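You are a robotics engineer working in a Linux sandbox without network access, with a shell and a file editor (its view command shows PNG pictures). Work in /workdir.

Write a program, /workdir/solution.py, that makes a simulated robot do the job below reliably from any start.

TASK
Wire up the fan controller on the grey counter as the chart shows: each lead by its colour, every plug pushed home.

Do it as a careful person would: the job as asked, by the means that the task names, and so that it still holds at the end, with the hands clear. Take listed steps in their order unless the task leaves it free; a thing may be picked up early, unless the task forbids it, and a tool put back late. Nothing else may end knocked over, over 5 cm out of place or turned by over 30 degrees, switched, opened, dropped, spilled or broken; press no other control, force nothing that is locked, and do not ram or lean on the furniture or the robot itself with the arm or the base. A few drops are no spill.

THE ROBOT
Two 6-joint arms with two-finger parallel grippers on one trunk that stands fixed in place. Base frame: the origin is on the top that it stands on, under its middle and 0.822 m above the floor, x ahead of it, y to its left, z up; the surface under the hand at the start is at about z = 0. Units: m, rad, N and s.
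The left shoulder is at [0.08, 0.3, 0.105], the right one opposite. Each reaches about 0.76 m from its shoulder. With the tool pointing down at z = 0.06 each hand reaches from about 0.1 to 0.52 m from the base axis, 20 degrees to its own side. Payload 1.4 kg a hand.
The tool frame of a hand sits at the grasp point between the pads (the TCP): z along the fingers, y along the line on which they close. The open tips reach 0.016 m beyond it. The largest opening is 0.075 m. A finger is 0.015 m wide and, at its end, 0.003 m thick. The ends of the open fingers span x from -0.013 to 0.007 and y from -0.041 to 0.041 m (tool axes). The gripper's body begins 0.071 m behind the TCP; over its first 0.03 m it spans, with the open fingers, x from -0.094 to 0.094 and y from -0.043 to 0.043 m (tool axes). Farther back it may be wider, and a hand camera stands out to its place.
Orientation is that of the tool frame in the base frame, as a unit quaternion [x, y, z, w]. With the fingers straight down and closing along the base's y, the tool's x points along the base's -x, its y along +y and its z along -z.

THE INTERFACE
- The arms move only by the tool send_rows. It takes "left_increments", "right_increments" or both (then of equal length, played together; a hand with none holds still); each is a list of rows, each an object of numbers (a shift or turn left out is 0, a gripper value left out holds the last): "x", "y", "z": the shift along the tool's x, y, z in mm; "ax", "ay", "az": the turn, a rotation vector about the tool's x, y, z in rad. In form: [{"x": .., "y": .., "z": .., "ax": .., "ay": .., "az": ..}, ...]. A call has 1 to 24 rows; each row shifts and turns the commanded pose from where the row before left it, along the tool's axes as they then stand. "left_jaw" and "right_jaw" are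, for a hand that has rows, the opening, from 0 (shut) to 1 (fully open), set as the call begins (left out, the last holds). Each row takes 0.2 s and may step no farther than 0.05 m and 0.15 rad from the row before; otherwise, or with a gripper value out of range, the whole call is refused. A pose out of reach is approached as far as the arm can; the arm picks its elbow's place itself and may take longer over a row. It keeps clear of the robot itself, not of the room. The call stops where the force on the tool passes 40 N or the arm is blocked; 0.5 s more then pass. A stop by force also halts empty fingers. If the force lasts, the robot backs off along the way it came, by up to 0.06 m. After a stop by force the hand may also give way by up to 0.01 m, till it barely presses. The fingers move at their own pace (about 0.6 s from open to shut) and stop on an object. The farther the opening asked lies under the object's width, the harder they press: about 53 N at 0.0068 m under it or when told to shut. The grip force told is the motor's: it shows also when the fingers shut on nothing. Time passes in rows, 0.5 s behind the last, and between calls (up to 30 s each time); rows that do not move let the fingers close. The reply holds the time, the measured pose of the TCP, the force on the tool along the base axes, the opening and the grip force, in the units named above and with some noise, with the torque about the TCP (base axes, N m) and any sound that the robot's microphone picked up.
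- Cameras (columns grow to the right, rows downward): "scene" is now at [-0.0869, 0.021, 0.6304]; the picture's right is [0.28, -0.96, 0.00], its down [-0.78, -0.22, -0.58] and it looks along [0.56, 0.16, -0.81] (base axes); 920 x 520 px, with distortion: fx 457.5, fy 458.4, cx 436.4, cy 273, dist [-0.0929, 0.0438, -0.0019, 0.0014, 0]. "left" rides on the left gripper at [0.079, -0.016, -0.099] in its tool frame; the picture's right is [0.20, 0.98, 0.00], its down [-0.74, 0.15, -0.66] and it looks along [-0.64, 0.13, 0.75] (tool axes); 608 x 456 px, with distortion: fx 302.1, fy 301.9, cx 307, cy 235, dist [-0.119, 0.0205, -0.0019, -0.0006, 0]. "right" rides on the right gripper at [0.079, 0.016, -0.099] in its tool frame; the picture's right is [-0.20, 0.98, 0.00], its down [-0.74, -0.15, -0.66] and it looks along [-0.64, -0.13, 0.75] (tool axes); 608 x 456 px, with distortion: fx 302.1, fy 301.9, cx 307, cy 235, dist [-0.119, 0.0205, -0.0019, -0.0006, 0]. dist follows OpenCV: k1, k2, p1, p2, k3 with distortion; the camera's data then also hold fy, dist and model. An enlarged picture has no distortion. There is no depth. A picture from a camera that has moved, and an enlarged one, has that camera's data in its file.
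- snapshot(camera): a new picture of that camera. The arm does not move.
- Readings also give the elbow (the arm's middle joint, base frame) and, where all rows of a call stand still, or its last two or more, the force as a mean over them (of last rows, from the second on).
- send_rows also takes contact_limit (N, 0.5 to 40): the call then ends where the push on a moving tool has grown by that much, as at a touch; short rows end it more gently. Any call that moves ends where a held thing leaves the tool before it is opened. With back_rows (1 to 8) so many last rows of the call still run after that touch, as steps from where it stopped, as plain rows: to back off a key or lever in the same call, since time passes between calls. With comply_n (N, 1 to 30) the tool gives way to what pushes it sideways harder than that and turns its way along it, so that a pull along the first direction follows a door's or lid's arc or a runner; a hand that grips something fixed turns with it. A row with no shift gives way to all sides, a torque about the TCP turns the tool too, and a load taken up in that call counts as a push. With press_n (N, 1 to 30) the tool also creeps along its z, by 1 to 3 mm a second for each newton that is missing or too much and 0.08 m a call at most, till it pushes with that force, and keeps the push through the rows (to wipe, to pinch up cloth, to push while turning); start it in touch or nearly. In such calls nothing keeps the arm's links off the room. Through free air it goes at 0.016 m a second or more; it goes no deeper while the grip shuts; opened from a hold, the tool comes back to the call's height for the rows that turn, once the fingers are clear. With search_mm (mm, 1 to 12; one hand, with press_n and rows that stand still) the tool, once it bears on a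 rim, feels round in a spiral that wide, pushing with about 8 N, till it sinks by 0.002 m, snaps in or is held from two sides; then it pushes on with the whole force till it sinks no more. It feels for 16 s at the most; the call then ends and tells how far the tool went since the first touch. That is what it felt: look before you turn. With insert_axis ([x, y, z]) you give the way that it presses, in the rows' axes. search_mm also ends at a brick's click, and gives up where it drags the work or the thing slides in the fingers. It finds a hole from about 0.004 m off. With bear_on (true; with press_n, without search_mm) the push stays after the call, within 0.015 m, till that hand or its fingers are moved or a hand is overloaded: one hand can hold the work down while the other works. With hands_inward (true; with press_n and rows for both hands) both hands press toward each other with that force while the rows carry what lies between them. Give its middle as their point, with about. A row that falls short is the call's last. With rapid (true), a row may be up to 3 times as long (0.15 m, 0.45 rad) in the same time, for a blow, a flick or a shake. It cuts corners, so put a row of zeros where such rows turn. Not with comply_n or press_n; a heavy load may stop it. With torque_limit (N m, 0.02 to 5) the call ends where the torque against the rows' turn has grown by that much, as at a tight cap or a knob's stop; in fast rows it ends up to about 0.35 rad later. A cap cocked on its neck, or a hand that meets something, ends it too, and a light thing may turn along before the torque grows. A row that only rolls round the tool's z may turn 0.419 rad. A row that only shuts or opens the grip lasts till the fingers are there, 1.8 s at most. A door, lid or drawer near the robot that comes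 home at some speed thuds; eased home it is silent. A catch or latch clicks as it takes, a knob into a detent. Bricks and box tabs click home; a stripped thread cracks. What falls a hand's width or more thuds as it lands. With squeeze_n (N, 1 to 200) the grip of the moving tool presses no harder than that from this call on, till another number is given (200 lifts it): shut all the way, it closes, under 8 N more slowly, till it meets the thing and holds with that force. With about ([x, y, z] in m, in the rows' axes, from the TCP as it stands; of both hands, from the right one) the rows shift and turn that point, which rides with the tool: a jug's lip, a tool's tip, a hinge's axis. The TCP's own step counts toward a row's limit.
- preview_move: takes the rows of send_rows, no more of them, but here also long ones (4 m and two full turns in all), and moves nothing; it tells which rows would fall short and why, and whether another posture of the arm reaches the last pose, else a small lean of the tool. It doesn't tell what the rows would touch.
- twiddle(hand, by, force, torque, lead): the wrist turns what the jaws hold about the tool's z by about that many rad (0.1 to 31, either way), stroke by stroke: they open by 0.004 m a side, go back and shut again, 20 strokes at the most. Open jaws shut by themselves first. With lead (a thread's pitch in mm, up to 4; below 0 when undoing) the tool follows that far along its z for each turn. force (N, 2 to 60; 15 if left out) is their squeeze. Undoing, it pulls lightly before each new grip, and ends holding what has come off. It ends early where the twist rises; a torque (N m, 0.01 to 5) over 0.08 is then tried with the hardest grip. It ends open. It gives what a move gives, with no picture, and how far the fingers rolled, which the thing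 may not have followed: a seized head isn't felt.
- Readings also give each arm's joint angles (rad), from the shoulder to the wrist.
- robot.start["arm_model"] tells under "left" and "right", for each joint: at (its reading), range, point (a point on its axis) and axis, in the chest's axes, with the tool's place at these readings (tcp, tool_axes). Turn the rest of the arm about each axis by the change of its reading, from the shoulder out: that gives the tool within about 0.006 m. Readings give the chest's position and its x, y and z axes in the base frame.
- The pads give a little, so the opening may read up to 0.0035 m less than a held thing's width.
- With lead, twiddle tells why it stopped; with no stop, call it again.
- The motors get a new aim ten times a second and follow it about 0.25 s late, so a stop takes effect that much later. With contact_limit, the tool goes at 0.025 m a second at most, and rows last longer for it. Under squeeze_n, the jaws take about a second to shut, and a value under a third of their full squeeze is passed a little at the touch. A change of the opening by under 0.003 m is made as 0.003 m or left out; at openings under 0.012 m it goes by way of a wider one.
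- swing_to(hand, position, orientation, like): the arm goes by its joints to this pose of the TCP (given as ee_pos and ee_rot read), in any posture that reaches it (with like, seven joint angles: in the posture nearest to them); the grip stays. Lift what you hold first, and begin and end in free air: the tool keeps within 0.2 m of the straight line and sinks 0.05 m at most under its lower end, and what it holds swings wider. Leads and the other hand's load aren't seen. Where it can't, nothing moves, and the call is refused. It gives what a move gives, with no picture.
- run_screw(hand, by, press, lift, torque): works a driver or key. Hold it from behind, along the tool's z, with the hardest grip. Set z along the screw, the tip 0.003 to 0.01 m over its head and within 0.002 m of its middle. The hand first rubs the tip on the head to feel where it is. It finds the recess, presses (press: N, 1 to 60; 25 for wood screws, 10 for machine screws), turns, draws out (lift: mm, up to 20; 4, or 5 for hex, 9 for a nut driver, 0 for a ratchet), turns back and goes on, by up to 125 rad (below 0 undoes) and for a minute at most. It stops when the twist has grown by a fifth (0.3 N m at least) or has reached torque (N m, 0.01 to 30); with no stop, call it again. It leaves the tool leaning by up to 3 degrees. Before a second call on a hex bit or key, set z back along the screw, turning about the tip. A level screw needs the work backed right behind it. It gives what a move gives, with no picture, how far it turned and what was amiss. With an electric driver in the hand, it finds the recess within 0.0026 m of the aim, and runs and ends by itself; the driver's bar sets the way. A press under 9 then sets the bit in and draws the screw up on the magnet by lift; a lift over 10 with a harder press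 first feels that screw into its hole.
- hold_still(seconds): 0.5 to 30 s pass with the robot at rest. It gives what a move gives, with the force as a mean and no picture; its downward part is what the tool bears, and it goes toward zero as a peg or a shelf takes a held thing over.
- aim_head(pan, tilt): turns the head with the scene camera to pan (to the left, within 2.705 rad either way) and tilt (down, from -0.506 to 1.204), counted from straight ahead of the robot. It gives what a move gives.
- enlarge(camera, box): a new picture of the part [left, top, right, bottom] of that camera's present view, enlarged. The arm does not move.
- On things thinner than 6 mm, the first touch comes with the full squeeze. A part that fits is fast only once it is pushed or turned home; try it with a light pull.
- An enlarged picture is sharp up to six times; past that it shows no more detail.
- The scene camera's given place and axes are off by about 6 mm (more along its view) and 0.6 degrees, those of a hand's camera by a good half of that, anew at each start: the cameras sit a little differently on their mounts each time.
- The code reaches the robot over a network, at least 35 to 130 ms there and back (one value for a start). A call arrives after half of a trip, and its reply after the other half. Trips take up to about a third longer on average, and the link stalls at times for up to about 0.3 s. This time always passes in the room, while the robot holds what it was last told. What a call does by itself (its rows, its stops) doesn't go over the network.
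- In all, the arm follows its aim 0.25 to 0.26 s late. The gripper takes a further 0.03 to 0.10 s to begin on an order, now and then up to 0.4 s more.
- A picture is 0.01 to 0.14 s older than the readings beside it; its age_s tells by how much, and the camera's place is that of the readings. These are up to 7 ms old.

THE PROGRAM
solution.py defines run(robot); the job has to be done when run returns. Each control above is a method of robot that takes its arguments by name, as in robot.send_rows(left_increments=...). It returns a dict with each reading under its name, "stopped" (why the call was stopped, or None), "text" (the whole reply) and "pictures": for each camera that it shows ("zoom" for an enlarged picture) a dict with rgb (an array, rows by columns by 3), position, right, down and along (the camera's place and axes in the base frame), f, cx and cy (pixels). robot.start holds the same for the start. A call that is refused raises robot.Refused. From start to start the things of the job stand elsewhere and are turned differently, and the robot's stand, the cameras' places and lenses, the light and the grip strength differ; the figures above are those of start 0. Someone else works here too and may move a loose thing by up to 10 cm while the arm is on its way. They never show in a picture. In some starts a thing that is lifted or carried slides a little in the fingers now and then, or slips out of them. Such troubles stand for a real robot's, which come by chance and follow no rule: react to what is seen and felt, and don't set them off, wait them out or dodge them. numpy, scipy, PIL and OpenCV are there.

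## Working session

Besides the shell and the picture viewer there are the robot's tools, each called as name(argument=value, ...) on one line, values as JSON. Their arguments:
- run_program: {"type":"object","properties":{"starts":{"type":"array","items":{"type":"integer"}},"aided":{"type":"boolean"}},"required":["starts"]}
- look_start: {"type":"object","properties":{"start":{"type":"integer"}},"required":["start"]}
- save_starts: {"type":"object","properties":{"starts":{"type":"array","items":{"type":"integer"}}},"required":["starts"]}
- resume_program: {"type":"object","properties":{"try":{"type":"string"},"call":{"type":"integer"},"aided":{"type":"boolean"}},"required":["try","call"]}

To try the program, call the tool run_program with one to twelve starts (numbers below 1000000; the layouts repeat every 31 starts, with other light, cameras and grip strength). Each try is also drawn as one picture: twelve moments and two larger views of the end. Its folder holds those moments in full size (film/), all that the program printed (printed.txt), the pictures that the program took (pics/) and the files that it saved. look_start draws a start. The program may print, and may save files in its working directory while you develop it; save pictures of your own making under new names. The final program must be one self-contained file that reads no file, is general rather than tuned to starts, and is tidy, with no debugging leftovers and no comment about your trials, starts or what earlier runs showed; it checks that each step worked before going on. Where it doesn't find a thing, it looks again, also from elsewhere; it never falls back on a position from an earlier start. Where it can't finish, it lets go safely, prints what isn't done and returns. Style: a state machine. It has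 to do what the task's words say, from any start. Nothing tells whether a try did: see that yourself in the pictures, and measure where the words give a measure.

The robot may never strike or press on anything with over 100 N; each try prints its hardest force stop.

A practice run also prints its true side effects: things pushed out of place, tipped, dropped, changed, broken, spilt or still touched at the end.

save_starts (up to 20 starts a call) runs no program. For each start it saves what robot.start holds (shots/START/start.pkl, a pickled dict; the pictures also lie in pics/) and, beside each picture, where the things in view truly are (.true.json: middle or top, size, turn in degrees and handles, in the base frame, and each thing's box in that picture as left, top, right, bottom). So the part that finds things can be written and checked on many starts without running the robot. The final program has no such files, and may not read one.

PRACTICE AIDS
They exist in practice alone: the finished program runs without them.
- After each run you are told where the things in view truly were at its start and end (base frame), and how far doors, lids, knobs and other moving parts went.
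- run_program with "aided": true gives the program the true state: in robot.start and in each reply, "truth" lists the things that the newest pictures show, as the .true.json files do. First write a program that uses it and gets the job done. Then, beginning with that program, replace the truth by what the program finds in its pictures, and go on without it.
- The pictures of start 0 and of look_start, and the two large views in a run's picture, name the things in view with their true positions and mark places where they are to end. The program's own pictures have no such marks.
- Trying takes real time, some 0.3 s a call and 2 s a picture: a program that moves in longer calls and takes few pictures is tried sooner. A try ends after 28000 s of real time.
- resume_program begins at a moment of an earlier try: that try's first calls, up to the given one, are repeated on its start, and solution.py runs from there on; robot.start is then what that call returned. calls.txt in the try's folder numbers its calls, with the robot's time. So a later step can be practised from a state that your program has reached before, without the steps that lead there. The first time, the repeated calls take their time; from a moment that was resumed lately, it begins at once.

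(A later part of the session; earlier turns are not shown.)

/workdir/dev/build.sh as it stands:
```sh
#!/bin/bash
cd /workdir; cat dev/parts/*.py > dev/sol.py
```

View /workdir/view/m0.png

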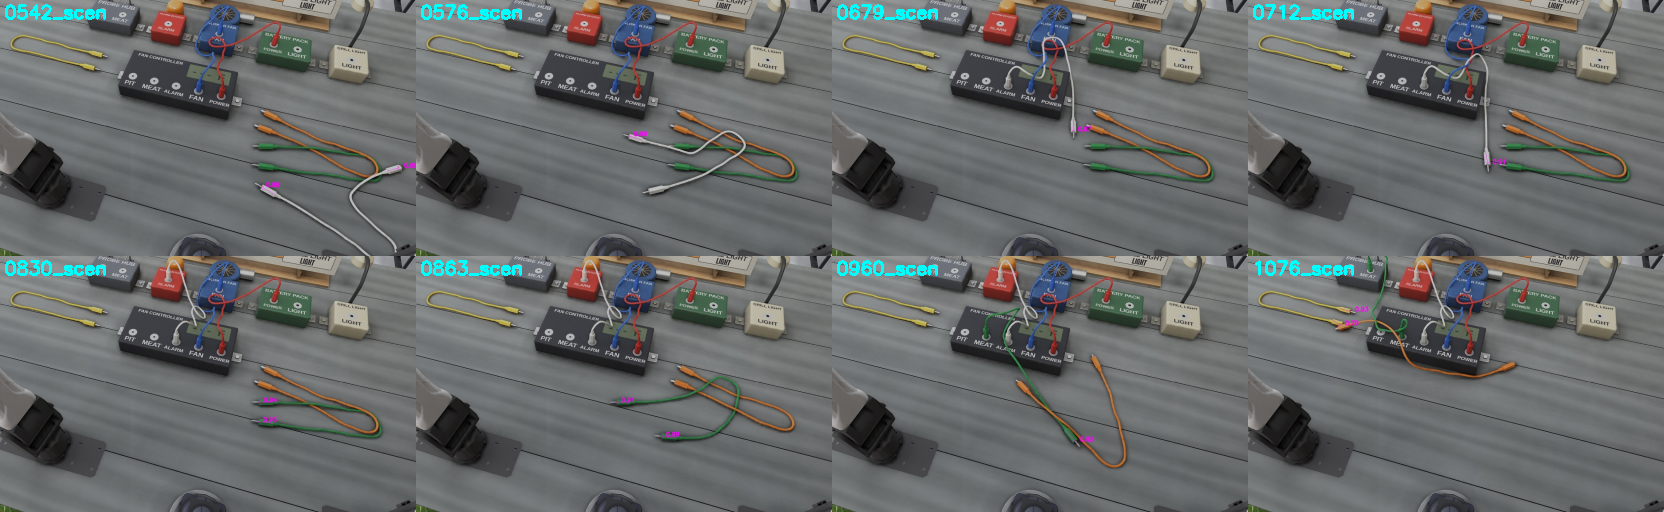

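```bash
cd /workdir && ls && sh dev/build.sh && wc dev/sol.py && cat dev/parts/00_head.py
```

```text
dev
pics
runs
shots
solution.py
start0
view
  1873  12437 101867 dev/sol.py
"""Wires the fan controller: each plug is picked up, stood upright in the fingers and pushed into its socket."""
import re
from dataclasses import dataclass, replace
from itertools import pairwise, permutations, product

import cv2
import numpy as np
from numpy.linalg import norm
from scipy.spatial.transform import Rotation

# The chart, in an order that keeps the finished arches of cable on the far side of the working arm.
WIRING = [("red", "controller POWER", "battery POWER"), ("blue", "controller FAN", "blower FAN"),
          ("white", "controller ALARM", "buzzer ALARM"), ("green", "controller MEAT", "hub MEAT"),
          ("yellow", "controller PIT", "hub PIT"), ("orange", "battery LIGHT", "grill LIGHT")]

# The leads: hue range in degrees, and the measures of their plugs.
HUES = {"red": (-14, 12), "orange": (17, 35), "yellow": (39, 76), "green": (115, 160), "blue": (205, 240)}
PIN_LENGTH = {"yellow": 0.014, "green": 0.014, "white": 0.014, "blue": 0.0095, "red": 0.0095, "orange": 0.0095}
PIN_RADIUS = {"yellow": 0.00175, "green": 0.00175, "white": 0.00175, "blue": 0.00275, "red": 0.00275, "orange": 0.00275}
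TAPER, TIP_SHARE = 0.0019, 0.55  # the length of a pin's tapered end, and what is left of its radius there
BODY, RADIUS, CORNER_RADIUS, CHAMFER = 0.028, 0.0056, 0.006, 0.00065
BOOT = [(-0.029, 0.0039), (-0.037, 0.0029)]  # two places along the boot, from the body's front, and its radii there
CABLE_RADIUS = 0.002
TETHER = 0.35  # how far from its seated end a lead's free plug may be taken

# The screwed-down devices, measured from the controller's middle socket: sockets (x, y), blocks (x0, x1, y0, y1, top).
RING_RADIUS, TOP = 0.0095, 0.040
SOCKETS = {
    "controller PIT": (0, 0.1), "controller MEAT": (0, 0.05), "controller ALARM": (0, 0),
    "controller FAN": (0, -0.05), "controller POWER": (0, -0.1),
    "hub PIT": (0.1825, 0.249), "hub MEAT": (0.1825, 0.193), "buzzer ALARM": (0.1825, 0.0705),
    "blower FAN": (0.1825, -0.0595), "battery POWER": (0.1825, -0.1915), "battery LIGHT": (0.1825, -0.2475),
    "grill LIGHT": (0.1825, -0.369)}
CASES = np.array([(-0.034, 0.075, -0.124, 0.124, TOP), (0.149, 0.222, 0.162, 0.279, TOP),
                  (0.149, 0.222, 0.033, 0.107, TOP), (0.149, 0.222, -0.099, -0.018, TOP),
                  (0.149, 0.222, -0.278, -0.160, TOP), (0.149, 0.222, -0.405, -0.331, TOP)])
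TABS = np.array([(0.008, 0.032, -0.146, 0.146, 0.005), (0.173, 0.198, -0.427, 0.301, 0.005)])
BACKDROP = np.array([(0.230, 0.290, 0.239, 0.259, 0.135), (0.230, 0.290, 0.183, 0.203, 0.135),  # probes
                     (0.222, 0.262, 0.048, 0.092, 0.07), (0.222, 0.295, -0.138, -0.020, 0.045),  # beacon, blower
                     (0.220, 0.290, -0.379, -0.359, 0.14), (0.265, 0.325, -0.397, -0.341, 0.135),  # lamp
                     (0.285, 0.400, -0.300, 0.220, 0.50)])  # chart

# The robot: links, joint ranges, and what stands on the counter (base frame).
SIDE = {"left": 1, "right": -1}
UPPER_ARM, FOREARM, FOREARM_BEND, WRIST, HAND = 0.264, 0.2522, 0.2403, 0.074, np.array([0.044, 0.0, 0.166])
JOINT_LOW = np.array([-2.58, -1.535, 0.55, -1.535, -1.535, -2.059])
JOINT_HIGH = np.array([2.58, 2.059, 3.054, 1.535, 1.535, 2.059])
WRIST_STIFFNESS = np.array([13.0, 11.0, 9.0])
JOINT_LAG = np.array([2.0, 5.0, 4.0, 9.0, 9.0, 8.0]) / 1000  # how far friction leaves a joint behind its command
PARK = {"left": np.array([1.45, 0.25, 1.1, 1.3, 0.0, 0.0]), "right": np.array([-0.9, -0.2, 1.5, 1.4, 0.0, 0.0])}
ROBOT_FEET = np.array([(0.0, 0.125, 0.24, 0.36, 0.165), (0.0, 0.125, -0.36, -0.24, 0.165),
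                       (0.02, 0.10, 0.20, 0.40, 0.02), (0.02, 0.10, -0.40, -0.20, 0.02),
                       (-0.10, 0.07, -0.07, 0.07, 0.70)])

# The hand (tool frame): edges of an open finger, balls (x, y, z, radius) that fill a finger and the rest.
FINGER_EDGES = np.array([
    [[0.0045, 0.0373, 0.0158], [-0.0036, 0.0373, 0.0159]], [[-0.0033, 0.0373, 0.0164], [-0.0134, 0.0375, 0.0061]],
    [[0.0072, 0.0368, 0.0152], [0.0070, 0.0387, -0.0199]], [[0.0072, 0.0402, 0.0144], [0.0069, 0.0442, -0.0069]]])
FINGER_ENDS = np.array(list(product((-0.013, 0.007), (-0.012, 0.012), (0.016,))))  # their corners as they come down round a plug
FINGER_BALLS = np.vstack([[(0.001, 0.002, 0.011, 0.004), (0.001, 0.004, -0.020, 0.006), (-0.003, 0.012, -0.050, 0.012)],
                          np.linspace((-0.012, 0.002, 0.001, 0.004), (-0.086, 0.008, -0.068, 0.006), 7)])
HAND_BALLS = np.array([(x, y, -0.092, 0.02) for x in (-0.074, -0.044, -0.012) for y in (-0.023, 0.023)]
                      + [(-0.044, 0, -0.13, 0.04), (-0.044, 0, -0.18, 0.04), (0.04, 0, -0.11, 0.02),
                         (0.088, -0.012, -0.11, 0.02), (0.088, 0.012, -0.11, 0.02)])
PINCH = np.array([0.001, 0.0, 0.011])  # where the pads hold a plug
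REACH = 0.0215  # how far the plug's body is to stand out from there
FULL_OPENING, PICK_OPENING = 0.075, 0.020
LIGHT_GRIP, CABLE_GRIP, FIRM_GRIP = 6, 20, 200
LOOKOUT_HEIGHT = 0.18
TOUCH_FORCE, ENTRY_FORCE, HOME_FORCE, GREATEST_FORCE = 4.5, 11, 15, 27
PICK_ANGLES = np.radians([35, 46, 57, 66, 76, 88])  # between the fingers and a plug as it is taken
PICK_TILT = 0.6  # tilted farther, the fingers' backs meet the counter
PICK_ROLLS, LAY_TILTS = (0, 0.25, -0.25), np.radians([0, 15, -15, 30, -30])
INSERT_TILTS = np.radians(np.arange(11, 37, 3))
STEEPEST_TILT, EASY_LEAN, GREATEST_LEAN = np.radians([40, 34, 60])
PIVOT = np.array([-0.005, 0.0, 0.011])  # about where the rear end of its body lies, on which it turns in a light grip
GREATEST_SWING, PART_SWING, LAST_LEAN = np.radians([48, 35, 15])  # a longer swing is made in parts, or the soft arm overshoots
WALL_SLIDE = 0.003  # how far the tip is drawn up the wall in a swing

# How far off a held plug may be from the expected reach, offset, side, angle and slew.
DOUBT_TAKEN = np.array([0.005, 0.004, 0.001, 0.18, 0.025])
DOUBT_FIRM = np.array([0.0007, 0.0007, 0.001, 0.03, 0.025])
DOUBT_SLIPPED = np.array([0.007, 0.005, 0.001, 0.60, 0.025])

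# How far off a socket's ring may be from where it is expected: across the view, along it and in lean.
RING_SOUGHT, RING_ASTRAY = (0.026, 0.015, 0.14), (0.009, 0.015, 0.14)
RING_NEARED, RING_KNOWN = (0.007, 0.006, 0.04), (0.007, 0.002, 0.012)

UP = np.array([0.0, 0.0, 1.0])


class Setback(Exception):
    """A step did not work; the job goes on from a fresh look."""


def unit(vectors):
    return vectors / np.maximum(norm(vectors, axis=-1, keepdims=True), 1e-12)


def ramp(values, zero, one):
    return np.clip((values - zero) / (one - zero), 0, 1)


def wrap(angle):
    return (angle + np.pi) % (2 * np.pi) - np.pi


def lattice(*values):
    """Every combination of these values, one to a row."""
    return np.stack(np.meshgrid(*values), axis=-1).reshape(-1, len(values))


def bearing(vector):
    return np.arctan2(vector[1], vector[0])


def direction(heading, rise=0.0):
    return np.stack([np.cos(heading) * np.cos(rise), np.sin(heading) * np.cos(rise), np.sin(rise) + 0 * heading], axis=-1)
```

```bash
cd /workdir && cat dev/parts/50_job.py | head -420
```

```text
# --------------------------------------------------------------------------- the job

class Held:
    """A plug in the fingers (tool frame)."""

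    def __init__(self, colour, pose, score):
        self.pose, self.score, self.angle = pose, score, pose[3]
        (self.front,), (self.axis,) = held_pose(pose[None])
        self.tip = self.front + PIN_LENGTH[colour] * self.axis
        self.pivot = self.front - (BODY - 0.002) * self.axis
        self.length = norm(self.tip - self.pivot)

    def standoff(self, lean):
        """How far the pivot is from a wall that the plug leans on, by its tip or by its front."""
        return max(self.length * np.sin(lean) + 0.0018, norm(self.front - self.pivot) * np.sin(lean) + CORNER_RADIUS)


@dataclass
class Plan:
    """How a plug is to be taken, and where to lay it down if it cannot go straight to its socket."""
    cost: float
    plug: Plug
    grip: Grip
    rest: Plug = None


def wall_dip(angle):
    """How far a plug's tip goes under a wall's edge: the less, the more easily it rides over if the arm overshoots."""
    return 0.012 + 0.014 * ramp(angle, 1.05, 1.3)


class Job:
    """The state machine: each state is a method that returns the next one."""

    def __init__(self, robot):
        self.robot = robot
        self.arms = {hand: Arm(robot, hand) for hand in SIDE}
        self.counter = Counter(robot)
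        self.attempts = dict.fromkeys(PIN_LENGTH, 0)
        self.colour = self.socket = self.other_end = None
        self.planner = self.plan = self.arm = self.held = self.fixture = None
        self.ring = self.ring_radius = self.level = self.stroke = None
        self.seating, self.plugs, self.tries = {}, [], []
        self.clearings = 4
        self.turnings = self.stalls = self.approaches = self.jams = self.sweeps = 0

    def run(self):
        state = self.prepare
        while state:
            try:
                state = state()
            except (Setback, self.robot.Refused) as trouble:
                print(f"{self.colour} lead, {self.socket}: {trouble}")
                state = self.recover

    # ---- moving about

    def travel(self, place, axes, **options):
        """Takes the working arm to a pose, clear of everything that stands on the way."""
        arm = self.arm
        way = self.counter.route(arm.hand, arm.posture, arm.solve(place, axes), self.held.tip if self.held else PINCH)
        if not arm.follow(way[1:] if arm.parked else way, **options):
            raise Setback("the arm was stopped on its way")

    def park(self, arm):
        """Takes an arm out of the scene camera's sight."""
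        if not arm.parked:
            arm.parked = arm.follow([at_height(arm.hand, arm.posture, max(arm.place[2], 0.24)), PARK[arm.hand]], step=0.045)
            arm.told = arm.place, arm.axes

    def use(self, arm):
        """Makes this the working arm, with the other one out of its way."""
        for other in self.arms.values():
            if other is not arm:
                self.park(other)
        self.arm = arm

    def hover(self, part, grip, height):
        """Takes the open hand to that height over a plug or cable that it has seen; returns where it will take it."""
        arm, (place, axes) = self.arm, part.grasp(grip)
        above, axes = arm.told[0] + (place - arm.place) * [1, 1, 0], axes @ arm.axes.T @ arm.told[1]
        way = [(above, axes), (above + (place[2] + height - arm.place[2]) * UP, axes)]
        if not arm.play(way, 0.012, rest=1, opening=PICK_OPENING, contact_limit=HOME_FORCE) and not arm.stopped:
            raise Setback("the hand cannot get to the lead")
        return place

    # ---- planning

    def awkwardness(self, plug, grip):
        """What it costs to work at a plug with this grip; infinite where the hand cannot get there."""
        place, axes = plug.grasp(grip)
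        for shift in (-0.05 * axes[:, 2], 0.04 * UP, 0):
            if (joints := inverse(grip.hand, place + shift, axes, 0.07)) is None:
                return np.inf
        room = self.counter.clearance(place, axes)
        if room < -0.008:
            return np.inf
        cramped = 1.2 * ramp(room, 0.008, -0.002) + 70 * max(-room, 0) + 0.8 * ramp(joints[2], 2.45, 2.65)
        hidden = plug.centre[2] < 0.03 and self.counter.sight_margin(place + axes @ self.arms[grip.hand].lens.origin,
                                                                     plug.centre + 0.008 * plug.axis) < 0
        return cramped + hidden + 2.4 * abs(grip.roll) + self.counter.intrusion(place, axes)

    def insertions(self, hand, tilts, margin):
        """Cost, heading and tilt of the ways for this arm to work at the present socket, the best first."""
        socket, options = self.counter.socket(self.socket), []
        home = bearing(shoulder(hand) - socket)
        for turn, tilt in product(np.linspace(-0.8, 0.8, 9), tilts):
            axes = tool_axes(home + turn, -tilt)
            place = socket + REACH * UP - axes @ PINCH
            room = min(self.counter.clearance(place + 0.01 * UP, axes), 0.02)
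            if room > margin / 2 and inverse(hand, place + 0.02 * UP - margin * direction(home), axes, 0.1) is not None:
                intrusion = self.counter.intrusion(place, axes, self.socket)
                options.append((0.01 * abs(turn) + 0.06 * tilt + 0.06 * intrusion - room, home + turn, tilt))
        return sorted(options)

    def least_angle(self, hand):
        """The least angle between fingers and plug with which this arm can work at the present socket."""
        return min(tilt for _, _, tilt in self.insertions(hand, INSERT_TILTS, 0.012))

    def wall(self, hand, angle):
        """The best case wall for standing up a plug held at that angle: a point of its edge, the way in, two tool tilts."""
        counter, options = self.counter, []
        socket, least = counter.socket(self.socket), np.clip(self.least_angle(hand) + 0.14, 0.35, 0.66)
        for (edge, normal), last, skew in product(counter.walls(), np.arange(least, 0.7, 0.1)[:3], (0, 0.3, -0.3)):
            inward, first = direction(bearing(normal) + skew), max(min(angle - EASY_LEAN, STEEPEST_TILT), last)
            drop, out = 0.036 * np.cos(angle - first), 0.036 * np.sin(angle - first)  # from the pivot to the pin's tip
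            height = drop - wall_dip(angle)
            poses = [(edge + up * UP - back * inward - axes @ PIVOT, axes) for up, back, tilt in (
                (0.06, 0.02, first), (drop, 0.006, first), (height, 0.024 + out, first),
                (height, 0.025, first), (0.036 - wall_dip(angle) + WALL_SLIDE, 0.006, last - LAST_LEAN))
                for axes in [tool_axes(bearing(inward), -tilt)]]
            tether = norm(edge - counter.socket(self.other_end)) if self.other_end in counter.seated else 0
            if tether > TETHER or angle - first > GREATEST_LEAN or any(inverse(hand, *pose, 0.08) is None for pose in poses):
                continue
            room = min(counter.clearance(place + 0.004 * UP, axes, 0.012) for place, axes in poses)
            if room > 0.004:
                detour = norm(edge - self.arms[hand].place) + 2 * norm(edge - socket) + 2 * norm(edge - shoulder(hand))
                risk = (2 * abs(skew) + 0.3 * ramp(tether, TETHER - 0.07, TETHER) + ramp(room, 0.011, 0.004)
                        + counter.intrusion(*poses[3]) + 0.5 * counter.intrusion(*poses[3], self.socket))
                options.append((detour + risk + 1.5 * last, edge, inward, first, last))
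        return min(options, key=lambda option: option[0])[1:] if options else None

    def seating_grips(self):
        """The cost of each hand and angle of grip from which a plug can be brought into the present socket."""
        grips, socket = {}, self.counter.socket(self.socket)
        for hand in SIDE:
            if ways := self.insertions(hand, INSERT_TILTS, 0.012):
                crossing = ramp(self.counter.arch_distance(np.linspace(socket, shoulder(hand), 30)).min(), 0.045, 0.035)
                grips |= {(hand, angle): 5 * ways[0][0] + crossing + 0.3 * angle
                          for angle in PICK_ANGLES if self.wall(hand, angle)}
        least = min((cost for (_, angle), cost in grips.items() if angle > np.pi / 2 - PICK_TILT), default=0)
        return {grip: 0.31 + cost - least for grip, cost in grips.items() if cost < least + 0.24}

    def seating_picks(self, plug, rolls):
        """Cost and grip of the ways to take a plug from which it can be seated."""
        return [(cost, Grip(hand, tilt, roll)) for (hand, angle), cost in self.seating.items() for roll in rolls
                if abs(tilt := np.pi / 2 - plug.dip - angle) < PICK_TILT]

    def spots(self):
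        """Places on the open counter that the present lead can reach, and a measure of the clutter there."""
        counter = self.counter
        grid = lattice(np.arange(0.10, 0.50, 0.025), np.arange(-0.35, 0.58, 0.025), [0.006])
        blocks = np.vstack([CASES, TABS, BACKDROP])
        free = (block_distance(counter.to_panel(grid), blocks) > 0.035) & (block_distance(grid, ROBOT_FEET) > 0.04)
        free &= counter.in_sight(grid)
        if self.other_end in counter.seated:
            free &= norm(grid - counter.socket(self.other_end), axis=1) < TETHER - 0.08
        return grid[free], counter.clutter([colour for colour in PIN_LENGTH if colour != self.colour])

    def resting_poses(self, plug):
        """Cost and pose of the ways for a plug to lie, the cheapest first, and how far its cable will turn it back."""
        spots, clutter = self.spots()
        trailing = spots - plug.centre + 0.14 * direction(plug.heading)
        haul = norm(spots - plug.centre, axis=1) + 0.25 * ramp(norm(trailing, axis=1), 0.13, 0.03)
        haul += sum(0.15 * ramp(norm(spots - centre, axis=1), 0.09, 0.03) for centre, _ in self.tries)
        for other in self.plugs[:2]:
            if norm(other.centre - plug.centre) > 0.02:
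                haul += 0.3 * ramp(norm(spots - other.centre, axis=1), 0.12, 0.05)
                haul += 0.2 * ramp(norm(spots - other.centre + 0.07 * other.axis, axis=1), 0.07, 0.03)
        options = []
        for heading in np.radians(np.arange(0, 360, 15)):
            axis, strains = direction(heading), wrap(bearing(trailing.T) - heading)
            crowding = np.max([ramp(clutter(spots + along * axis), 0.02, 0.008)
                               for along in (0.02, 0, -0.02, -0.04)], axis=0)
            costs = haul + 0.08 * abs(strains) + 0.03 * abs(wrap(heading - plug.heading)) + 0.15 * crowding
            options += [(cost, Plug(spot, axis), 0.8 * strain) for cost, spot, strain in zip(costs, spots, strains)]
        return sorted(options, key=lambda option: option[0])

    def ready(self, plug):
        """Whether a hand can easily take a plug that lies like this and seat it."""
        return any(self.awkwardness(plug, grip) < 0.05 for _, grip in self.seating_picks(plug, [0])[::-1])

    def lay_plan(self, plug, grip, poses, cable=None):
        """The cheapest way to lay a plug, taken itself or by its cable, where it can be taken for seating; else None."""
        for share in (1, 0.6, 0):
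            for cost, rest, spring in poses:
                turns = np.linspace(min(share * spring, 0) - 0.3, max(share * spring, 0) + 0.3, 4)
                goal = cable.carried(plug, rest) if cable else rest
                if self.awkwardness(goal, replace(grip, roll=0)) < 0.05 and all(
                        self.ready(Plug(rest.centre, direction(rest.heading + turn))) for turn in turns):
                    return Plan(1.3 - 0.5 * share + cost, cable or plug, grip, goal)
        return None

    def effort(self, part, grip):
        """The cost of taking a plug or a piece of cable with this grip; what has failed at its place costs more."""
        return self.awkwardness(part, grip) + sum(
            0.15 + 0.25 * (grip.hand == other.hand and grip.flipped == other.flipped) + 0.3 * (grip == other)
            for centre, other in self.tries if norm(centre - part.centre) < 0.015)

    def lay_plans(self, plug, poses):
        """The best way for each hand, either way round, to take a plug and lay it in one of these poses."""
        found = []
        for hand, flipped in product(SIDE, (False, True)):
            effort, grip = min(((self.effort(plug, grip := Grip(hand, tilt, roll, flipped)), grip)
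                                for tilt in LAY_TILTS for roll in PICK_ROLLS), key=lambda option: option[0])
            if effort < np.inf and (plan := self.lay_plan(plug, grip, poses)):
                found.append(replace(plan, cost=plan.cost + effort))
        return found

    def plans(self, plug):
        """Ways to get this plug into a hand that can seat it."""
        found = [Plan(cost + self.effort(plug, grip), plug, grip) for cost, grip in self.seating_picks(plug, PICK_ROLLS)]
        if all(plan.cost > 0.9 for plan in found):
            found += self.lay_plans(plug, self.resting_poses(plug))
        if all(plan.cost > 1.7 for plan in found):
            found += self.tug_plans(plug)
        haul = 1.5 * norm(plug.centre - self.counter.socket(self.socket))
        return [replace(plan, cost=plan.cost + haul) for plan in found if plan.cost < np.inf]

    def twin(self, plug):
        """The other plug of a lead that is loose at both ends."""
        return max(self.plugs[:2], key=lambda other: norm(other.centre - plug.centre))

    def leaves_well(self, plug):
        """Whether a lead's other plug will stay where it can be taken, while this one goes to the present socket."""
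        other = self.twin(plug)
        far = self.socket.startswith("controller") and norm(other.centre - self.counter.socket(self.socket)) > 0.22
        clinging = self.planner == self.spread_plans
        return self.counter.in_the_open(other) and (far and not clinging or norm(other.centre - plug.centre) > 0.11)

    def spread_plans(self, plug):
        """Ways to open a lead out: one plug is laid well away from the other, which can then go to the present socket."""
        socket, other, poses = self.counter.socket(self.socket), self.twin(plug), []
        for cost, rest, spring in self.resting_poses(plug):
            apart, span, depth = norm(rest.centre - other.centre), norm(rest.centre - socket), self.counter.to_panel(rest.centre)[0]
            if 0.14 < apart < 0.3 and 0.13 < span < 0.38 and depth < -0.09:
                poses.append((cost + 5 * (max(0.18 - apart, 0) + max(span - 0.33, 0) + max(depth + 0.11, 0)), rest, spring))
        return self.lay_plans(plug, sorted(poses, key=lambda pose: pose[0]))

    def clearing_plans(self, plug):
        """Ways for the right hand to lay a plug in the open on its own side."""
        poses = [(cost, rest) for cost, rest, _ in self.resting_poses(plug)
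                 if np.all(self.counter.to_panel(rest.centre)[:2] < [-0.085, -0.22])]
        for cost, rest in poses:
            grips = [Grip("right", tilt, 0, flipped) for tilt, flipped in product(LAY_TILTS, (False, True))]
            if plans := [Plan(cost + effort, plug, grip, rest) for grip in grips
                         if self.awkwardness(rest, grip) < 0.05 and (effort := self.effort(plug, grip)) < np.inf]:
                return plans
        return []

    def tug_plans(self, plug):
        """Ways to draw a plug into the open by its cable; an unseen one is taken to be far from the seated end."""
        counter, options = self.counter, []
        clutter = counter.clutter([colour for colour in PIN_LENGTH if colour != self.colour])
        for cable in counter.cable(self.colour):
            behind = (plug.centre - cable.centre) @ plug.axis if plug else 1
            away = (norm(cable.centre - plug.centre + 0.03 * plug.axis) if plug
                    else max(0.3 - norm(cable.centre - counter.socket(self.other_end)), 0) / 2)
            if behind > 0.026 and away < 0.13:
                cost = 7 * away + 0.5 * ramp(clutter(cable.centre[None])[0], 0.02, 0.008)
                options += [(cost + self.effort(cable, grip := Grip(hand, tilt, 0, flipped)), cable, grip)
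                            for hand, tilt, flipped in product(SIDE, LAY_TILTS[:3], (False, True))]
        for effort, cable, grip in sorted(options, key=lambda option: option[0])[:4]:
            poses = [pose for pose in self.resting_poses(plug or cable) if norm(pose[1].centre - (plug or cable).centre) > 0.07]
            if effort < np.inf and (plan := self.lay_plan(plug or cable, grip, poses, cable)):
                return [replace(plan, cost=plan.cost + effort + 0.5)]
        return []

    def lookout(self, point):
        """The arm and posture whose camera looks at this point from near and along the rows, high over the leads."""
        options = []
        for arm, turn, tilt, back, aside in product(self.arms.values(), np.linspace(-1.8, 1.8, 9), np.linspace(-0.6, 0.9, 5),
                                                    np.arange(-0.1, 0.4, 0.05), np.linspace(-0.12, 0.12, 5)):
            place = point + [-back, aside, LOOKOUT_HEIGHT]
            axes = tool_axes(bearing(shoulder(arm.hand) - place) + turn, tilt)
            if (joints := inverse(arm.hand, place, axes, 0.05)) is not None:
                sight = point - place - axes @ arm.lens.origin
                off_middle = norm(arm.lens.axes @ axes.T @ unit(sight) - [0, -0.15, 1])
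                crowding = ramp(self.counter.clearance(place, axes), 0.04, 0.02) + ramp(joints[2], 2.3, 2.6)
                options.append((norm(sight[:2]) + abs(sight[0]) + max(off_middle, 0.2) + crowding, arm, joints))
        return min(options, key=lambda option: option[0])[1:]

    def find_plugs(self):
        """The loose plugs of the present lead in the scene picture."""
        counter = self.counter
        self.plugs = counter.loose_plugs(self.colour, counter.view, counter.colour_map(self.colour), counter.grey)
        return self.plugs

    def tries_at(self, plug):
        """How often a plug was tried for at this place."""
        return sum(norm(centre - plug.centre) < 0.015 for centre, _ in self.tries)

    def choose(self, planner, plugs):
        """Gets ready for the cheapest plan that the planner has for these plugs; the state that begins it, or None."""
        options = [(plan.cost + (15 * max(0.8 - plug.score, 0) if plug else 0), plan) for plug in plugs for plan in planner(plug)]
        if not options:
            return None
        self.planner, self.plan = planner, min(options, key=lambda option: option[0])[1]
        self.tries.append((self.plan.plug.centre, self.plan.grip))
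        self.use(self.arms[self.plan.grip.hand])
        self.held, self.turnings, self.stalls, self.approaches, self.sweeps = None, 0, 0, 0, 0
        return self.tug if isinstance(self.plan.plug, Cable) else self.pick

    # ---- looking with the hand camera

    def sight_plug(self, expected, width, *ranges):
        """The loose plug that is expected; it is sought within these ranges of place, heading and depth in turn."""
        view = self.arm.look_at(expected.centre, width)
        mask, found = view.colour_map(self.colour, self.arm.grey, True), []
        for reach, turn, depth in ranges:
            found.append(Plug(*fit_loose_plug(view, mask, self.colour, expected.centre, expected.axis, reach, turn, depth)))
            if found[-1].score > 0.82:
                break
        return max(found, key=lambda plug: plug.score)

    def sight_held(self, usual, doubt, width=180):
        """Fits the plug in the fingers in a close picture, which it returns."""
        arm = self.arm
        if not arm.holds_plug():
            raise Setback("the plug has left the fingers")
        view = arm.look(held_pose(usual[None] - [0.004, 0, 0, 0, 0, 0])[0][0], width)
        mask = view.colour_map(self.colour, arm.grey, True)
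        fit = fit_held_plug(view, mask, self.colour, usual, doubt)
        if fit[1] < (self.held.score - 0.12 if self.held else 0.8):
            other = fit_held_plug(view, mask, self.colour, usual, DOUBT_SLIPPED)
            fit = other if other[1] > max(fit[1] + 0.12, 0.72) else fit
        if fit[1] > max(0.55, self.held.score - 0.3 if doubt is DOUBT_FIRM else 0):
            self.held = Held(self.colour, *fit)
        elif doubt is not DOUBT_FIRM:
            raise Setback("the plug is not properly in the fingers")
        return view

    def sight_socket(self, doubt, width=180):
        """Fits the held plug and the socket's ring, whose face also tells the true vertical; False if the ring is hidden."""
        view = self.sight_held(self.held.pose, DOUBT_FIRM, width)
        arm, held = self.arm, self.held
        hidden = np.zeros(view.rgb.shape[:2], np.uint8)
        corners = np.hstack(ridge_points(view, held.front[None], held.axis[None], held.pose[5:], (0, BODY)))[0]
        cv2.fillConvexPoly(hidden, cv2.convexHull(corners.astype(np.int32)), 1)
        view, hidden = arm.in_base(view, self.axes), cv2.dilate(hidden, np.ones((7, 7))) > 0
        fit = fit_ring(view, self.ring, self.ring_radius, doubt, hidden, arm.grey)
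        if fit[2] < 0.55 and doubt is not RING_SOUGHT and self.depth < -0.002:
            other = fit_ring(view, self.ring, self.ring_radius, RING_ASTRAY, hidden, arm.grey)
            fit = other if other[2] > max(fit[2] + 0.15, 0.5) else fit
        ring, up, score = fit
        if seen := score > (0.5 if doubt is RING_SOUGHT else 0.3):
            righting = turn_between(up, UP)
            self.ring, self.level = arm.place + righting @ (ring - arm.place), righting @ self.level
        return seen

    def gauge_ring(self):
        """Corrects the ring's distance from the camera while the pin's tip rests on it."""
        scale = np.clip(1 + self.depth / (self.camera - self.ring)[2], 0.95, 1.05)
        self.ring, self.ring_radius = self.camera + scale * (self.ring - self.camera), scale * self.ring_radius

    @property
    def axes(self):
        """The tool's true axes."""
        return self.level @ self.arm.axes

    @property
    def camera(self):
        return self.arm.place + self.axes @ self.arm.lens.origin

    @property
    def to_hole(self):
        """The way from the pin's tip to the middle of the socket's face."""
        return self.ring - self.arm.place - self.axes @ self.held.tip

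    @property
    def depth(self):
        return self.to_hole[2]

    @property
    def miss(self):
        return norm(self.to_hole[:2])

    @property
    def sunk(self):
        """How deep the pin looks to be in the hole and how far beside it, whatever their distances from the camera."""
        axis, sight = self.axes @ self.held.axis, self.ring - self.camera
        along, _, aside = np.linalg.solve(np.column_stack([axis, sight, unit(np.cross(axis, sight))]), self.to_hole)
        return -along, abs(aside)

    @property
    def way_in(self):
        """Straight down; after a jam a little to and fro in the one direction that the camera judges less well."""
        return unit(0.07 * (0, 0, 1, -1)[self.jams % 4] * direction(bearing(self.axes[:, 0])) - UP)

    @property
    def lean(self):
        """How far the pin points from its way in."""
        return norm(self.axes @ self.held.axis - self.way_in)

    # ---- states

    def prepare(self):
        for arm in self.arms.values():
            arm.calibrate()
            self.park(arm)
        for pan, tilt in ((0.28, 0.98), (0.2, 0.9), (0.36, 1.04)):
            self.counter.aim(pan, tilt)
            if self.counter.find_devices():
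                return self.survey
        print("Not done: the controller and its devices were not found.")
        return None

    def survey(self):
```

```bash
cd /workdir && cat dev/parts/50_job.py | tail -n +420
```

```text
    def survey(self):
        """Sees which plugs are in their sockets, chooses the next empty one and finds a plug for it."""
        counter = self.counter
        for arm in self.arms.values():
            self.park(arm)
        counter.photograph()
        if self.clearings:
            return self.clear_away
        for name in [name for name in counter.seated if counter.looks_empty(name)]:
            print(f"The plug in {name} has come out.")
            del counter.seated[name]
        empty = [(colour, socket, other) for colour, *ends in WIRING for socket, other in (ends, ends[::-1])
                 if socket not in counter.seated and self.attempts[colour] < 20]
        if not empty:
            return self.finish
        self.colour, self.socket, self.other_end = min(empty, key=lambda entry: self.attempts[entry[0]] // 14)
        self.attempts[self.colour] += 1
        self.seating = self.seating_grips()
        plugs = [plug for plug in self.find_plugs() if self.tries_at(plug) < 4]
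        if self.other_end not in counter.seated and len(plugs) > 1 and self.attempts[self.colour] < 7:
            if state := self.choose(self.plans, filter(self.leaves_well, plugs[:2])) or self.choose(self.spread_plans, plugs[:2]):
                return state
        return self.choose(self.plans, plugs) or self.search

    def clear_away(self):
        """Takes the plugs that lie behind the controller's right end into the open, before arches hang over them."""
        for self.colour, self.socket, self.other_end in WIRING[2:]:
            for plug in sorted(self.find_plugs()[:2], key=lambda plug: plug.centre[0]):
                x, y, _ = self.counter.to_panel(plug.centre)
                if plug.score > 0.72 and x > 0.04 and -0.32 < y < 0 and (state := self.choose(self.clearing_plans, [plug])):
                    self.clearings -= 1
                    return state
        self.clearings = 0
        self.tries.clear()
        return self.survey

    def search(self):
        """Looks for the plug with the hand cameras, from above and behind the cases; else it is drawn out by its cable."""
        counter = self.counter
        stations = counter.to_base([(0.11, 0.17, 0), (0.11, 0, 0), (0.11, -0.24, 0), (-0.1, 0.22, 0), (-0.1, -0.15, 0)])
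        doubtful = []
        for station in sorted(stations, key=lambda station: norm(station - counter.socket(self.socket))):
            arm, posture = self.lookout(station)
            self.use(arm)
            if not arm.follow([at_height(arm.hand, arm.posture, LOOKOUT_HEIGHT + 0.02), posture]):
                raise Setback("the arm was stopped on its way")
            view = arm.look_round()
            grey = arm.grey * np.median(view.rgb) / arm.grey.mean()
            plugs = [plug for plug in counter.loose_plugs(self.colour, view, view.colour_map(self.colour, grey), grey)
                     if self.tries_at(plug) < 3]
            if state := self.choose(self.plans, [plug for plug in plugs if plug.score > 0.8]):
                return state
            doubtful += plugs
        self.attempts[self.colour] += 1
        if state := self.choose(self.tug_plans, [None]) or self.choose(self.plans, doubtful):
            return state
        raise Setback("no plug is seen where a hand can take it")

    def pick(self):
        """Comes down over the plug in steps, looking each time, and takes it near its rear end."""
        arm, planned, grip = self.arm, self.plan.plug, self.plan.grip
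        expected = Plug(arm.own_place(planned.centre), planned.axis)
        place, axes = expected.grasp(grip)
        self.travel(place - 0.05 * axes[:, 2], axes, opening=PICK_OPENING)
        plug = self.sight_plug(expected, 400, (0.024, 0.6, 0.005), (0.06, np.pi, 0.01))
        shift = plug.centre - expected.centre
        found = Plug(planned.centre + shift * (norm(shift) > 0.018), plug.axis)
        awkward = self.awkwardness(found, grip) > self.awkwardness(planned, grip) + 0.3
        if plug.score > 0.63 and planned.score < 1 and (awkward or plug.axis @ planned.axis < 0.95):
            first_try = self.tries.pop()
            if state := self.choose(self.planner, [found]):
                return state
            self.tries.append(first_try)
        for height, width in ((0.022, 220), (0.012, 200), (0.012, 200), (0.012, 200)):
            if plug.score < 0.63:
                raise Setback("the plug is not where it was")
            place = self.hover(plug, grip, height)
            if height < 0.02:
                arm.lower(place - 0.004 * UP)
            seen = self.sight_plug(plug, width, (0.012, 0.3, 0.003), (0.025, 0.6, 0.008))
            plug = seen if seen.score > 0.6 or height > 0.02 else plug
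            if height < 0.02:
                error = plug.grasp(grip)[0] - arm.place
                if error[2] > -0.0035 and abs(error @ plug.axis) < 0.0035 and norm(error[:2]) < 0.006:
                    break
                if -0.013 < error[2] < -0.0035:
                    arm.grip(2 * PICK_OPENING)  # wipes aside what lies under a finger
                arm.shift(0.014 * UP)
        else:
            raise Setback("the fingers do not get down round the plug")
        arm.grip(0, squeeze_n=FIRM_GRIP)
        if not arm.holds_plug():
            raise Setback("the fingers missed the plug")
        if norm(offset := plug.centre - planned.centre) < 0.03:
            arm.offsets.append((planned.centre, offset))
        arm.rise(0.04)
        if self.plan.rest:
            return self.lay_down
        self.sight_held(np.array([REACH - 0.001, -0.004, 0, np.pi / 2 - grip.tilt - plug.dip, 0, 0]), DOUBT_TAKEN)
        return self.stand

    def tug(self):
        """Takes the lead by its cable."""
        arm, planned, grip = self.arm, self.plan.plug, self.plan.grip
        cable = Cable(arm.own_place(planned.centre), planned.axis)
        place, axes = cable.grasp(grip)
        self.travel(place - 0.05 * axes[:, 2], axes, opening=PICK_OPENING)
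        for height, reach in ((0.022, 0.03), (0.012, 0.012)):
            view = arm.look_at(cable.centre, 300)
            mask = view.colour_map(self.colour, arm.grey * np.median(view.rgb) / arm.grey.mean())
            if pieces := [(centre, axis) for centre, axis in find_cable(view, mask, cable.centre, reach)
                          if abs(axis @ cable.axis) > 0.8]:
                centre, axis = min(pieces, key=lambda piece: norm(piece[0] - cable.centre))
                cable = Cable(centre + (cable.centre - centre) @ axis * axis, axis * np.sign(axis @ cable.axis))
            place = self.hover(cable, grip, height)
        arm.lower(place - 0.004 * UP)
        arm.grip(0, squeeze_n=CABLE_GRIP)
        if arm.opening < 0.0008:
            raise Setback("the fingers missed the cable")
        arm.rise(0.04)
        return self.lay_down

    def lay_down(self):
        """Puts the plug where a hand can take it for seating."""
        arm, plan = self.arm, self.plan
        place, axes = plan.rest.grasp(replace(plan.grip, roll=0))
        place = arm.own_place(place)
        self.travel(place + 0.04 * UP, axes)
        arm.lower(place)
        arm.grip(PICK_OPENING)
        arm.rise(0.05)
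        return self.survey

    def stand(self):
        """Unless the plug stands upright enough in the fingers, feels for a case's top with it and dips it by the wall."""
        arm, held = self.arm, self.held
        if not (0.010 < held.pose[0] < 0.0295 and abs(held.pose[1] + 0.003) < 0.009):
            raise Setback("the plug sits badly in the fingers")
        self.fixture = self.wall(arm.hand, held.angle)
        if held.angle < min((self.fixture[3] if self.fixture else np.inf) + 0.2 + 0.05 * self.turnings, STEEPEST_TILT + 0.04):
            return self.carry
        self.turnings += 1
        if self.turnings > 5 or not self.fixture or held.pivot[0] < -0.0085 - 0.001 * (self.turnings - 1):
            raise Setback("the plug cannot be stood up in the fingers")
        edge, inward, tilt, _ = self.fixture
        axes, spot = tool_axes(bearing(inward), -tilt), arm.own_place(edge) + 0.014 * inward
        self.travel(spot + 0.035 * UP - axes @ held.tip, axes)
        arm.steer(held.tip, spot + 0.014 * UP, step=0.008)
        touched = not arm.lower(arm.place - 0.03 * UP)
        place, axes = arm.place, arm.axes
        arm.shift(0.012 * UP, rest=1)
        self.sight_held(held.pose, DOUBT_TAKEN)  # the touch turns it a little
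        held = self.held
        if touched:
            spot[2] = (place + axes @ held.tip)[2] + 0.001
        arm.steer(held.tip, spot + 0.008 * UP - 0.034 * inward, step=0.008)
        spot[2] -= wall_dip(held.angle) + 0.004 * max(self.turnings - 2, 0)
        arm.steer(held.tip, spot - 0.034 * inward, step=0.006)
        self.fixture = spot[2], *self.fixture[1:]
        return self.swing

    def swing(self):
        """Leads the hand over the plug's tip in a light grip, so that the wall swings the plug upright."""
        arm, held = self.arm, self.held
        level, inward, first, last = self.fixture
        for count in range(8):
            before = arm.where(held.tip)
            arm.shift(0.007 * inward + np.clip(level - before[2], -0.003, 0.003) * UP,
                      step=0.004, rest=1)
            if count and (arm.where(held.tip) - before) @ inward < 0.003:
                break
        start, lean = arm.where(held.pivot), np.arcsin(arm.axes @ held.axis @ inward)
        wall = start + held.standoff(lean) * inward + (level - start[2]) * UP
        arm.shift(-0.005 * inward, step=0.004)
        arm.grip(0, squeeze_n=LIGHT_GRIP)
        goal = (last if held.angle - last < GREATEST_SWING else held.angle - PART_SWING) - 0.07 * self.stalls
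        tilt = min(goal - LAST_LEAN, first)
        for done, part in pairwise([0, 0.3, 0.55, 0.75, 0.9, 1] + [1] * self.stalls):
            turn = Rotation.from_rotvec((part - done) * (first - tilt) * np.cross(inward, UP)).as_matrix()
            left = lean + part * (goal - tilt - lean)
            height = held.length * np.cos(left) + WALL_SLIDE * min(0.2 + part, 1)
            arm.steer(held.pivot, wall - held.standoff(left) * inward + height * UP, turn, 0.003)
            if not arm.holds_plug():
                break
        arm.grip(0, squeeze_n=FIRM_GRIP)
        arm.shift(-0.012 * inward)
        arm.rise(0.035)
        self.sight_held(held.pose + [0.002, -0.002, 0, goal + 0.05 - held.angle, 0, 0], DOUBT_TAKEN)
        self.stalls += held.angle - self.held.angle < 0.14
        return self.stand

    def carry(self):
        """Brings the plug over its socket."""
        arm, socket = self.arm, self.counter.socket(self.socket)
        self.ring, self.ring_radius, self.level = arm.own_place(socket), RING_RADIUS, np.eye(3)
        self.jams = 0
        ways = self.insertions(arm.hand, [self.held.angle], 0)
        if not ways:
            raise Setback("the socket is out of reach with this grip")
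        for aside, turn in ((0, 0), (0.016, 0), (-0.016, 0), (0, 0.5), (0, -0.5)):
            heading = min((heading for _, heading, _ in ways), key=lambda heading: abs(heading - ways[0][1] - turn))
            axes = tool_axes(heading, -self.held.angle)
            self.travel(self.ring + 0.04 * UP + aside * axes[:, 1] - axes @ self.held.tip, axes)
            arm.settle(-0.012 * UP)
            if self.sight_socket(RING_SOUGHT, 330):
                break
        else:
            raise Setback("the socket is not seen under the plug")
        self.sight_held(self.held.pose, DOUBT_TAKEN / 2)
        arm.offsets.append((socket, self.ring - socket))
        return self.aim

    def aim(self):
        """Brings the pin's tip over the hole and sets the plug straight; corrections shrink where the arm overshoots."""
        arm, gain, last, resting = self.arm, 1.0, np.zeros(3), self.arm.force[2]
        self.approaches += 1
        if self.approaches > 10:
            raise Setback("the plug does not go in")
        for count in range(8):
            if self.held.angle > STEEPEST_TILT + 0.1:
                return self.stand
            if self.held.angle < INSERT_TILTS[0] - 0.15:
                raise Setback("the plug has folded in the fingers")
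            straight = self.lean < 0.025 + 0.004 * count
            if count and straight and self.miss < 0.0007 + 0.0001 * count and -0.007 < self.depth < -0.001:
                break
            turn = np.eye(3) if straight else turn_between(self.axes @ self.held.axis, self.way_in)
            error = self.to_hole + (0.004 if self.depth > -0.018 else 0.008) * UP
            if error @ last < -0.3 * (last @ last):
                gain = max(0.6 * gain, 0.4)
            swing = (np.eye(3) - turn) @ self.axes @ self.held.tip
            arm.settle(gain * error + swing, turn)
            if arm.force[2] - resting > ENTRY_FORCE:
                arm.shift(0.012 * UP, step=0.004, rest=1)
                self.sight_held(self.held.pose, DOUBT_TAKEN)
                return self.carry
            if not self.sight_socket(RING_KNOWN if count or self.approaches > 1 else RING_NEARED):
                return self.carry
            last = error
        return self.enter

    def enter(self):
        """Lowers the pin into the hole; one that rests on the rim looks sunk too, but sinks no deeper under a push."""
        stroke = self.stroke = Stroke(self.arm, self.held.tip, -self.depth)
        stroke.advance(5, TOUCH_FORCE)
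        seen = self.sight_socket(RING_KNOWN)
        before, aside = self.sunk
        if not seen or before > -0.001 and aside < 0.0013:
            stroke.advance(4, max(ENTRY_FORCE, stroke.force + 3))
            seen &= self.sight_socket(RING_KNOWN)
            sunk, aside = self.sunk
            if not seen or stroke.snapped or aside < 0.0015 and sunk > np.clip(before + 0.001, 0.002, 0.005):
                return self.push
        if stroke.touched and self.lean < 0.1:
            self.gauge_ring()
        return self.withdraw

    def push(self):
        """Pushes the plug home: till it has snapped in, or its body is down on the ring, and it stands firm."""
        stroke = self.stroke
        for _ in range(6):
            firm = stroke.advance(3, GREATEST_FORCE)
            if firm and (stroke.snapped or self.sight_socket(RING_KNOWN)
                         and self.sunk[0] > PIN_LENGTH[self.colour] - 0.0008 and self.sunk[1] < 0.001):
                return self.confirm
            if firm or not stroke.snapped and self.sight_socket(RING_KNOWN) and self.lean > 0.14:
                break
        self.jams += 1
        return self.withdraw

    def confirm(self):
        """Takes the load off the plug; one that springs back out has a cable caught under it."""
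        self.stroke.ease()
        self.ring, before = self.arm.place + self.axes @ self.held.front, self.held
        seen = self.sight_socket(RING_KNOWN) and self.held is not before and self.held.score > before.score - 0.2
        if seen and self.sunk[0] < PIN_LENGTH[self.colour] - 0.0011 and self.sweeps < 3:
            return self.sweep
        self.counter.seated[self.socket] = self.colour
        return self.release

    def sweep(self):
        """Pulls the plug out again and pushes the cables away from the socket with its pin, farther each time."""
        arm, start, axes = self.arm, self.stroke.start, self.stroke.axes
        self.sweeps += 1
        arm.play([(start + 0.008 * UP, axes)], 0.003, rest=1)
        for turn in np.radians([180, 0, 90, -90]):
            way = direction(bearing(axes[:, 0]) + turn)
            reach = max(reach for reach in np.arange(0, 0.021 + 0.015 * self.sweeps, 0.005) if not reach
                        or self.counter.clearance(start + reach * way + 0.006 * UP, axes, 0.012) > 0.008)
            if reach > 0.015:
                arm.play([(start + 0.005 * way - 0.001 * UP, axes), (start + reach * way - 0.003 * UP, axes)], 0.005)
                arm.play([(start + 0.004 * UP, axes)], 0.01)
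        arm.play([(start + 0.025 * UP, axes)], 0.01)
        self.sight_held(self.held.pose, DOUBT_TAKEN)
        return self.carry

    def withdraw(self):
        """Lifts the pin off the socket; after a jam, high enough for a fresh look at the whole plug."""
        arm, stroke = self.arm, self.stroke
        jammed = self.sunk[0] > 0.004 or self.lean > 0.1
        for rise in (0.014, 0.024) if jammed else (0.001, 0.008, 0.014):
            arm.play([(stroke.start + rise * UP, stroke.axes)], 0.003, rest=2)
            if self.sight_socket(*(RING_SOUGHT, 280) if jammed else (RING_KNOWN,)) and self.depth < -0.002:
                break
        if jammed:
            self.sight_held(self.held.pose, DOUBT_TAKEN)
        return self.aim

    def release(self):
        arm = self.arm
        self.tries.clear()
        arm.grip(PICK_OPENING)
        arm.shift(-0.08 * arm.axes[:, 2], step=0.01, contact_limit=5)
        return self.survey

    def recover(self):
        """Lifts the hand clear; a plug that it still holds goes back on the open counter."""
        arm, plan = self.arm, self.plan
        if not arm or arm.parked:
            return self.survey
        if arm.holds_plug() and not plan.rest:
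            arm.grip(0, squeeze_n=FIRM_GRIP)
            arm.rise(0.04, 0.005)
            here = Plug(arm.place * [1, 1, 0], direction(bearing(arm.axes[:, 0])))
            self.plan = self.lay_plan(here, Grip(arm.hand, 0.55), self.resting_poses(here))
            if self.plan:
                return self.lay_down
        arm.grip(PICK_OPENING, squeeze_n=FIRM_GRIP)
        arm.rise(0.04)
        return self.survey

    def finish(self):
        for arm in self.arms.values():
            self.park(arm)
        missing = [socket for socket in SOCKETS if socket not in self.counter.seated]
        print("Not done: no plug is home in " + ", ".join(missing) if missing else "All twelve plugs are home.")
        return None


def run(robot):
    Job(robot).run()
```

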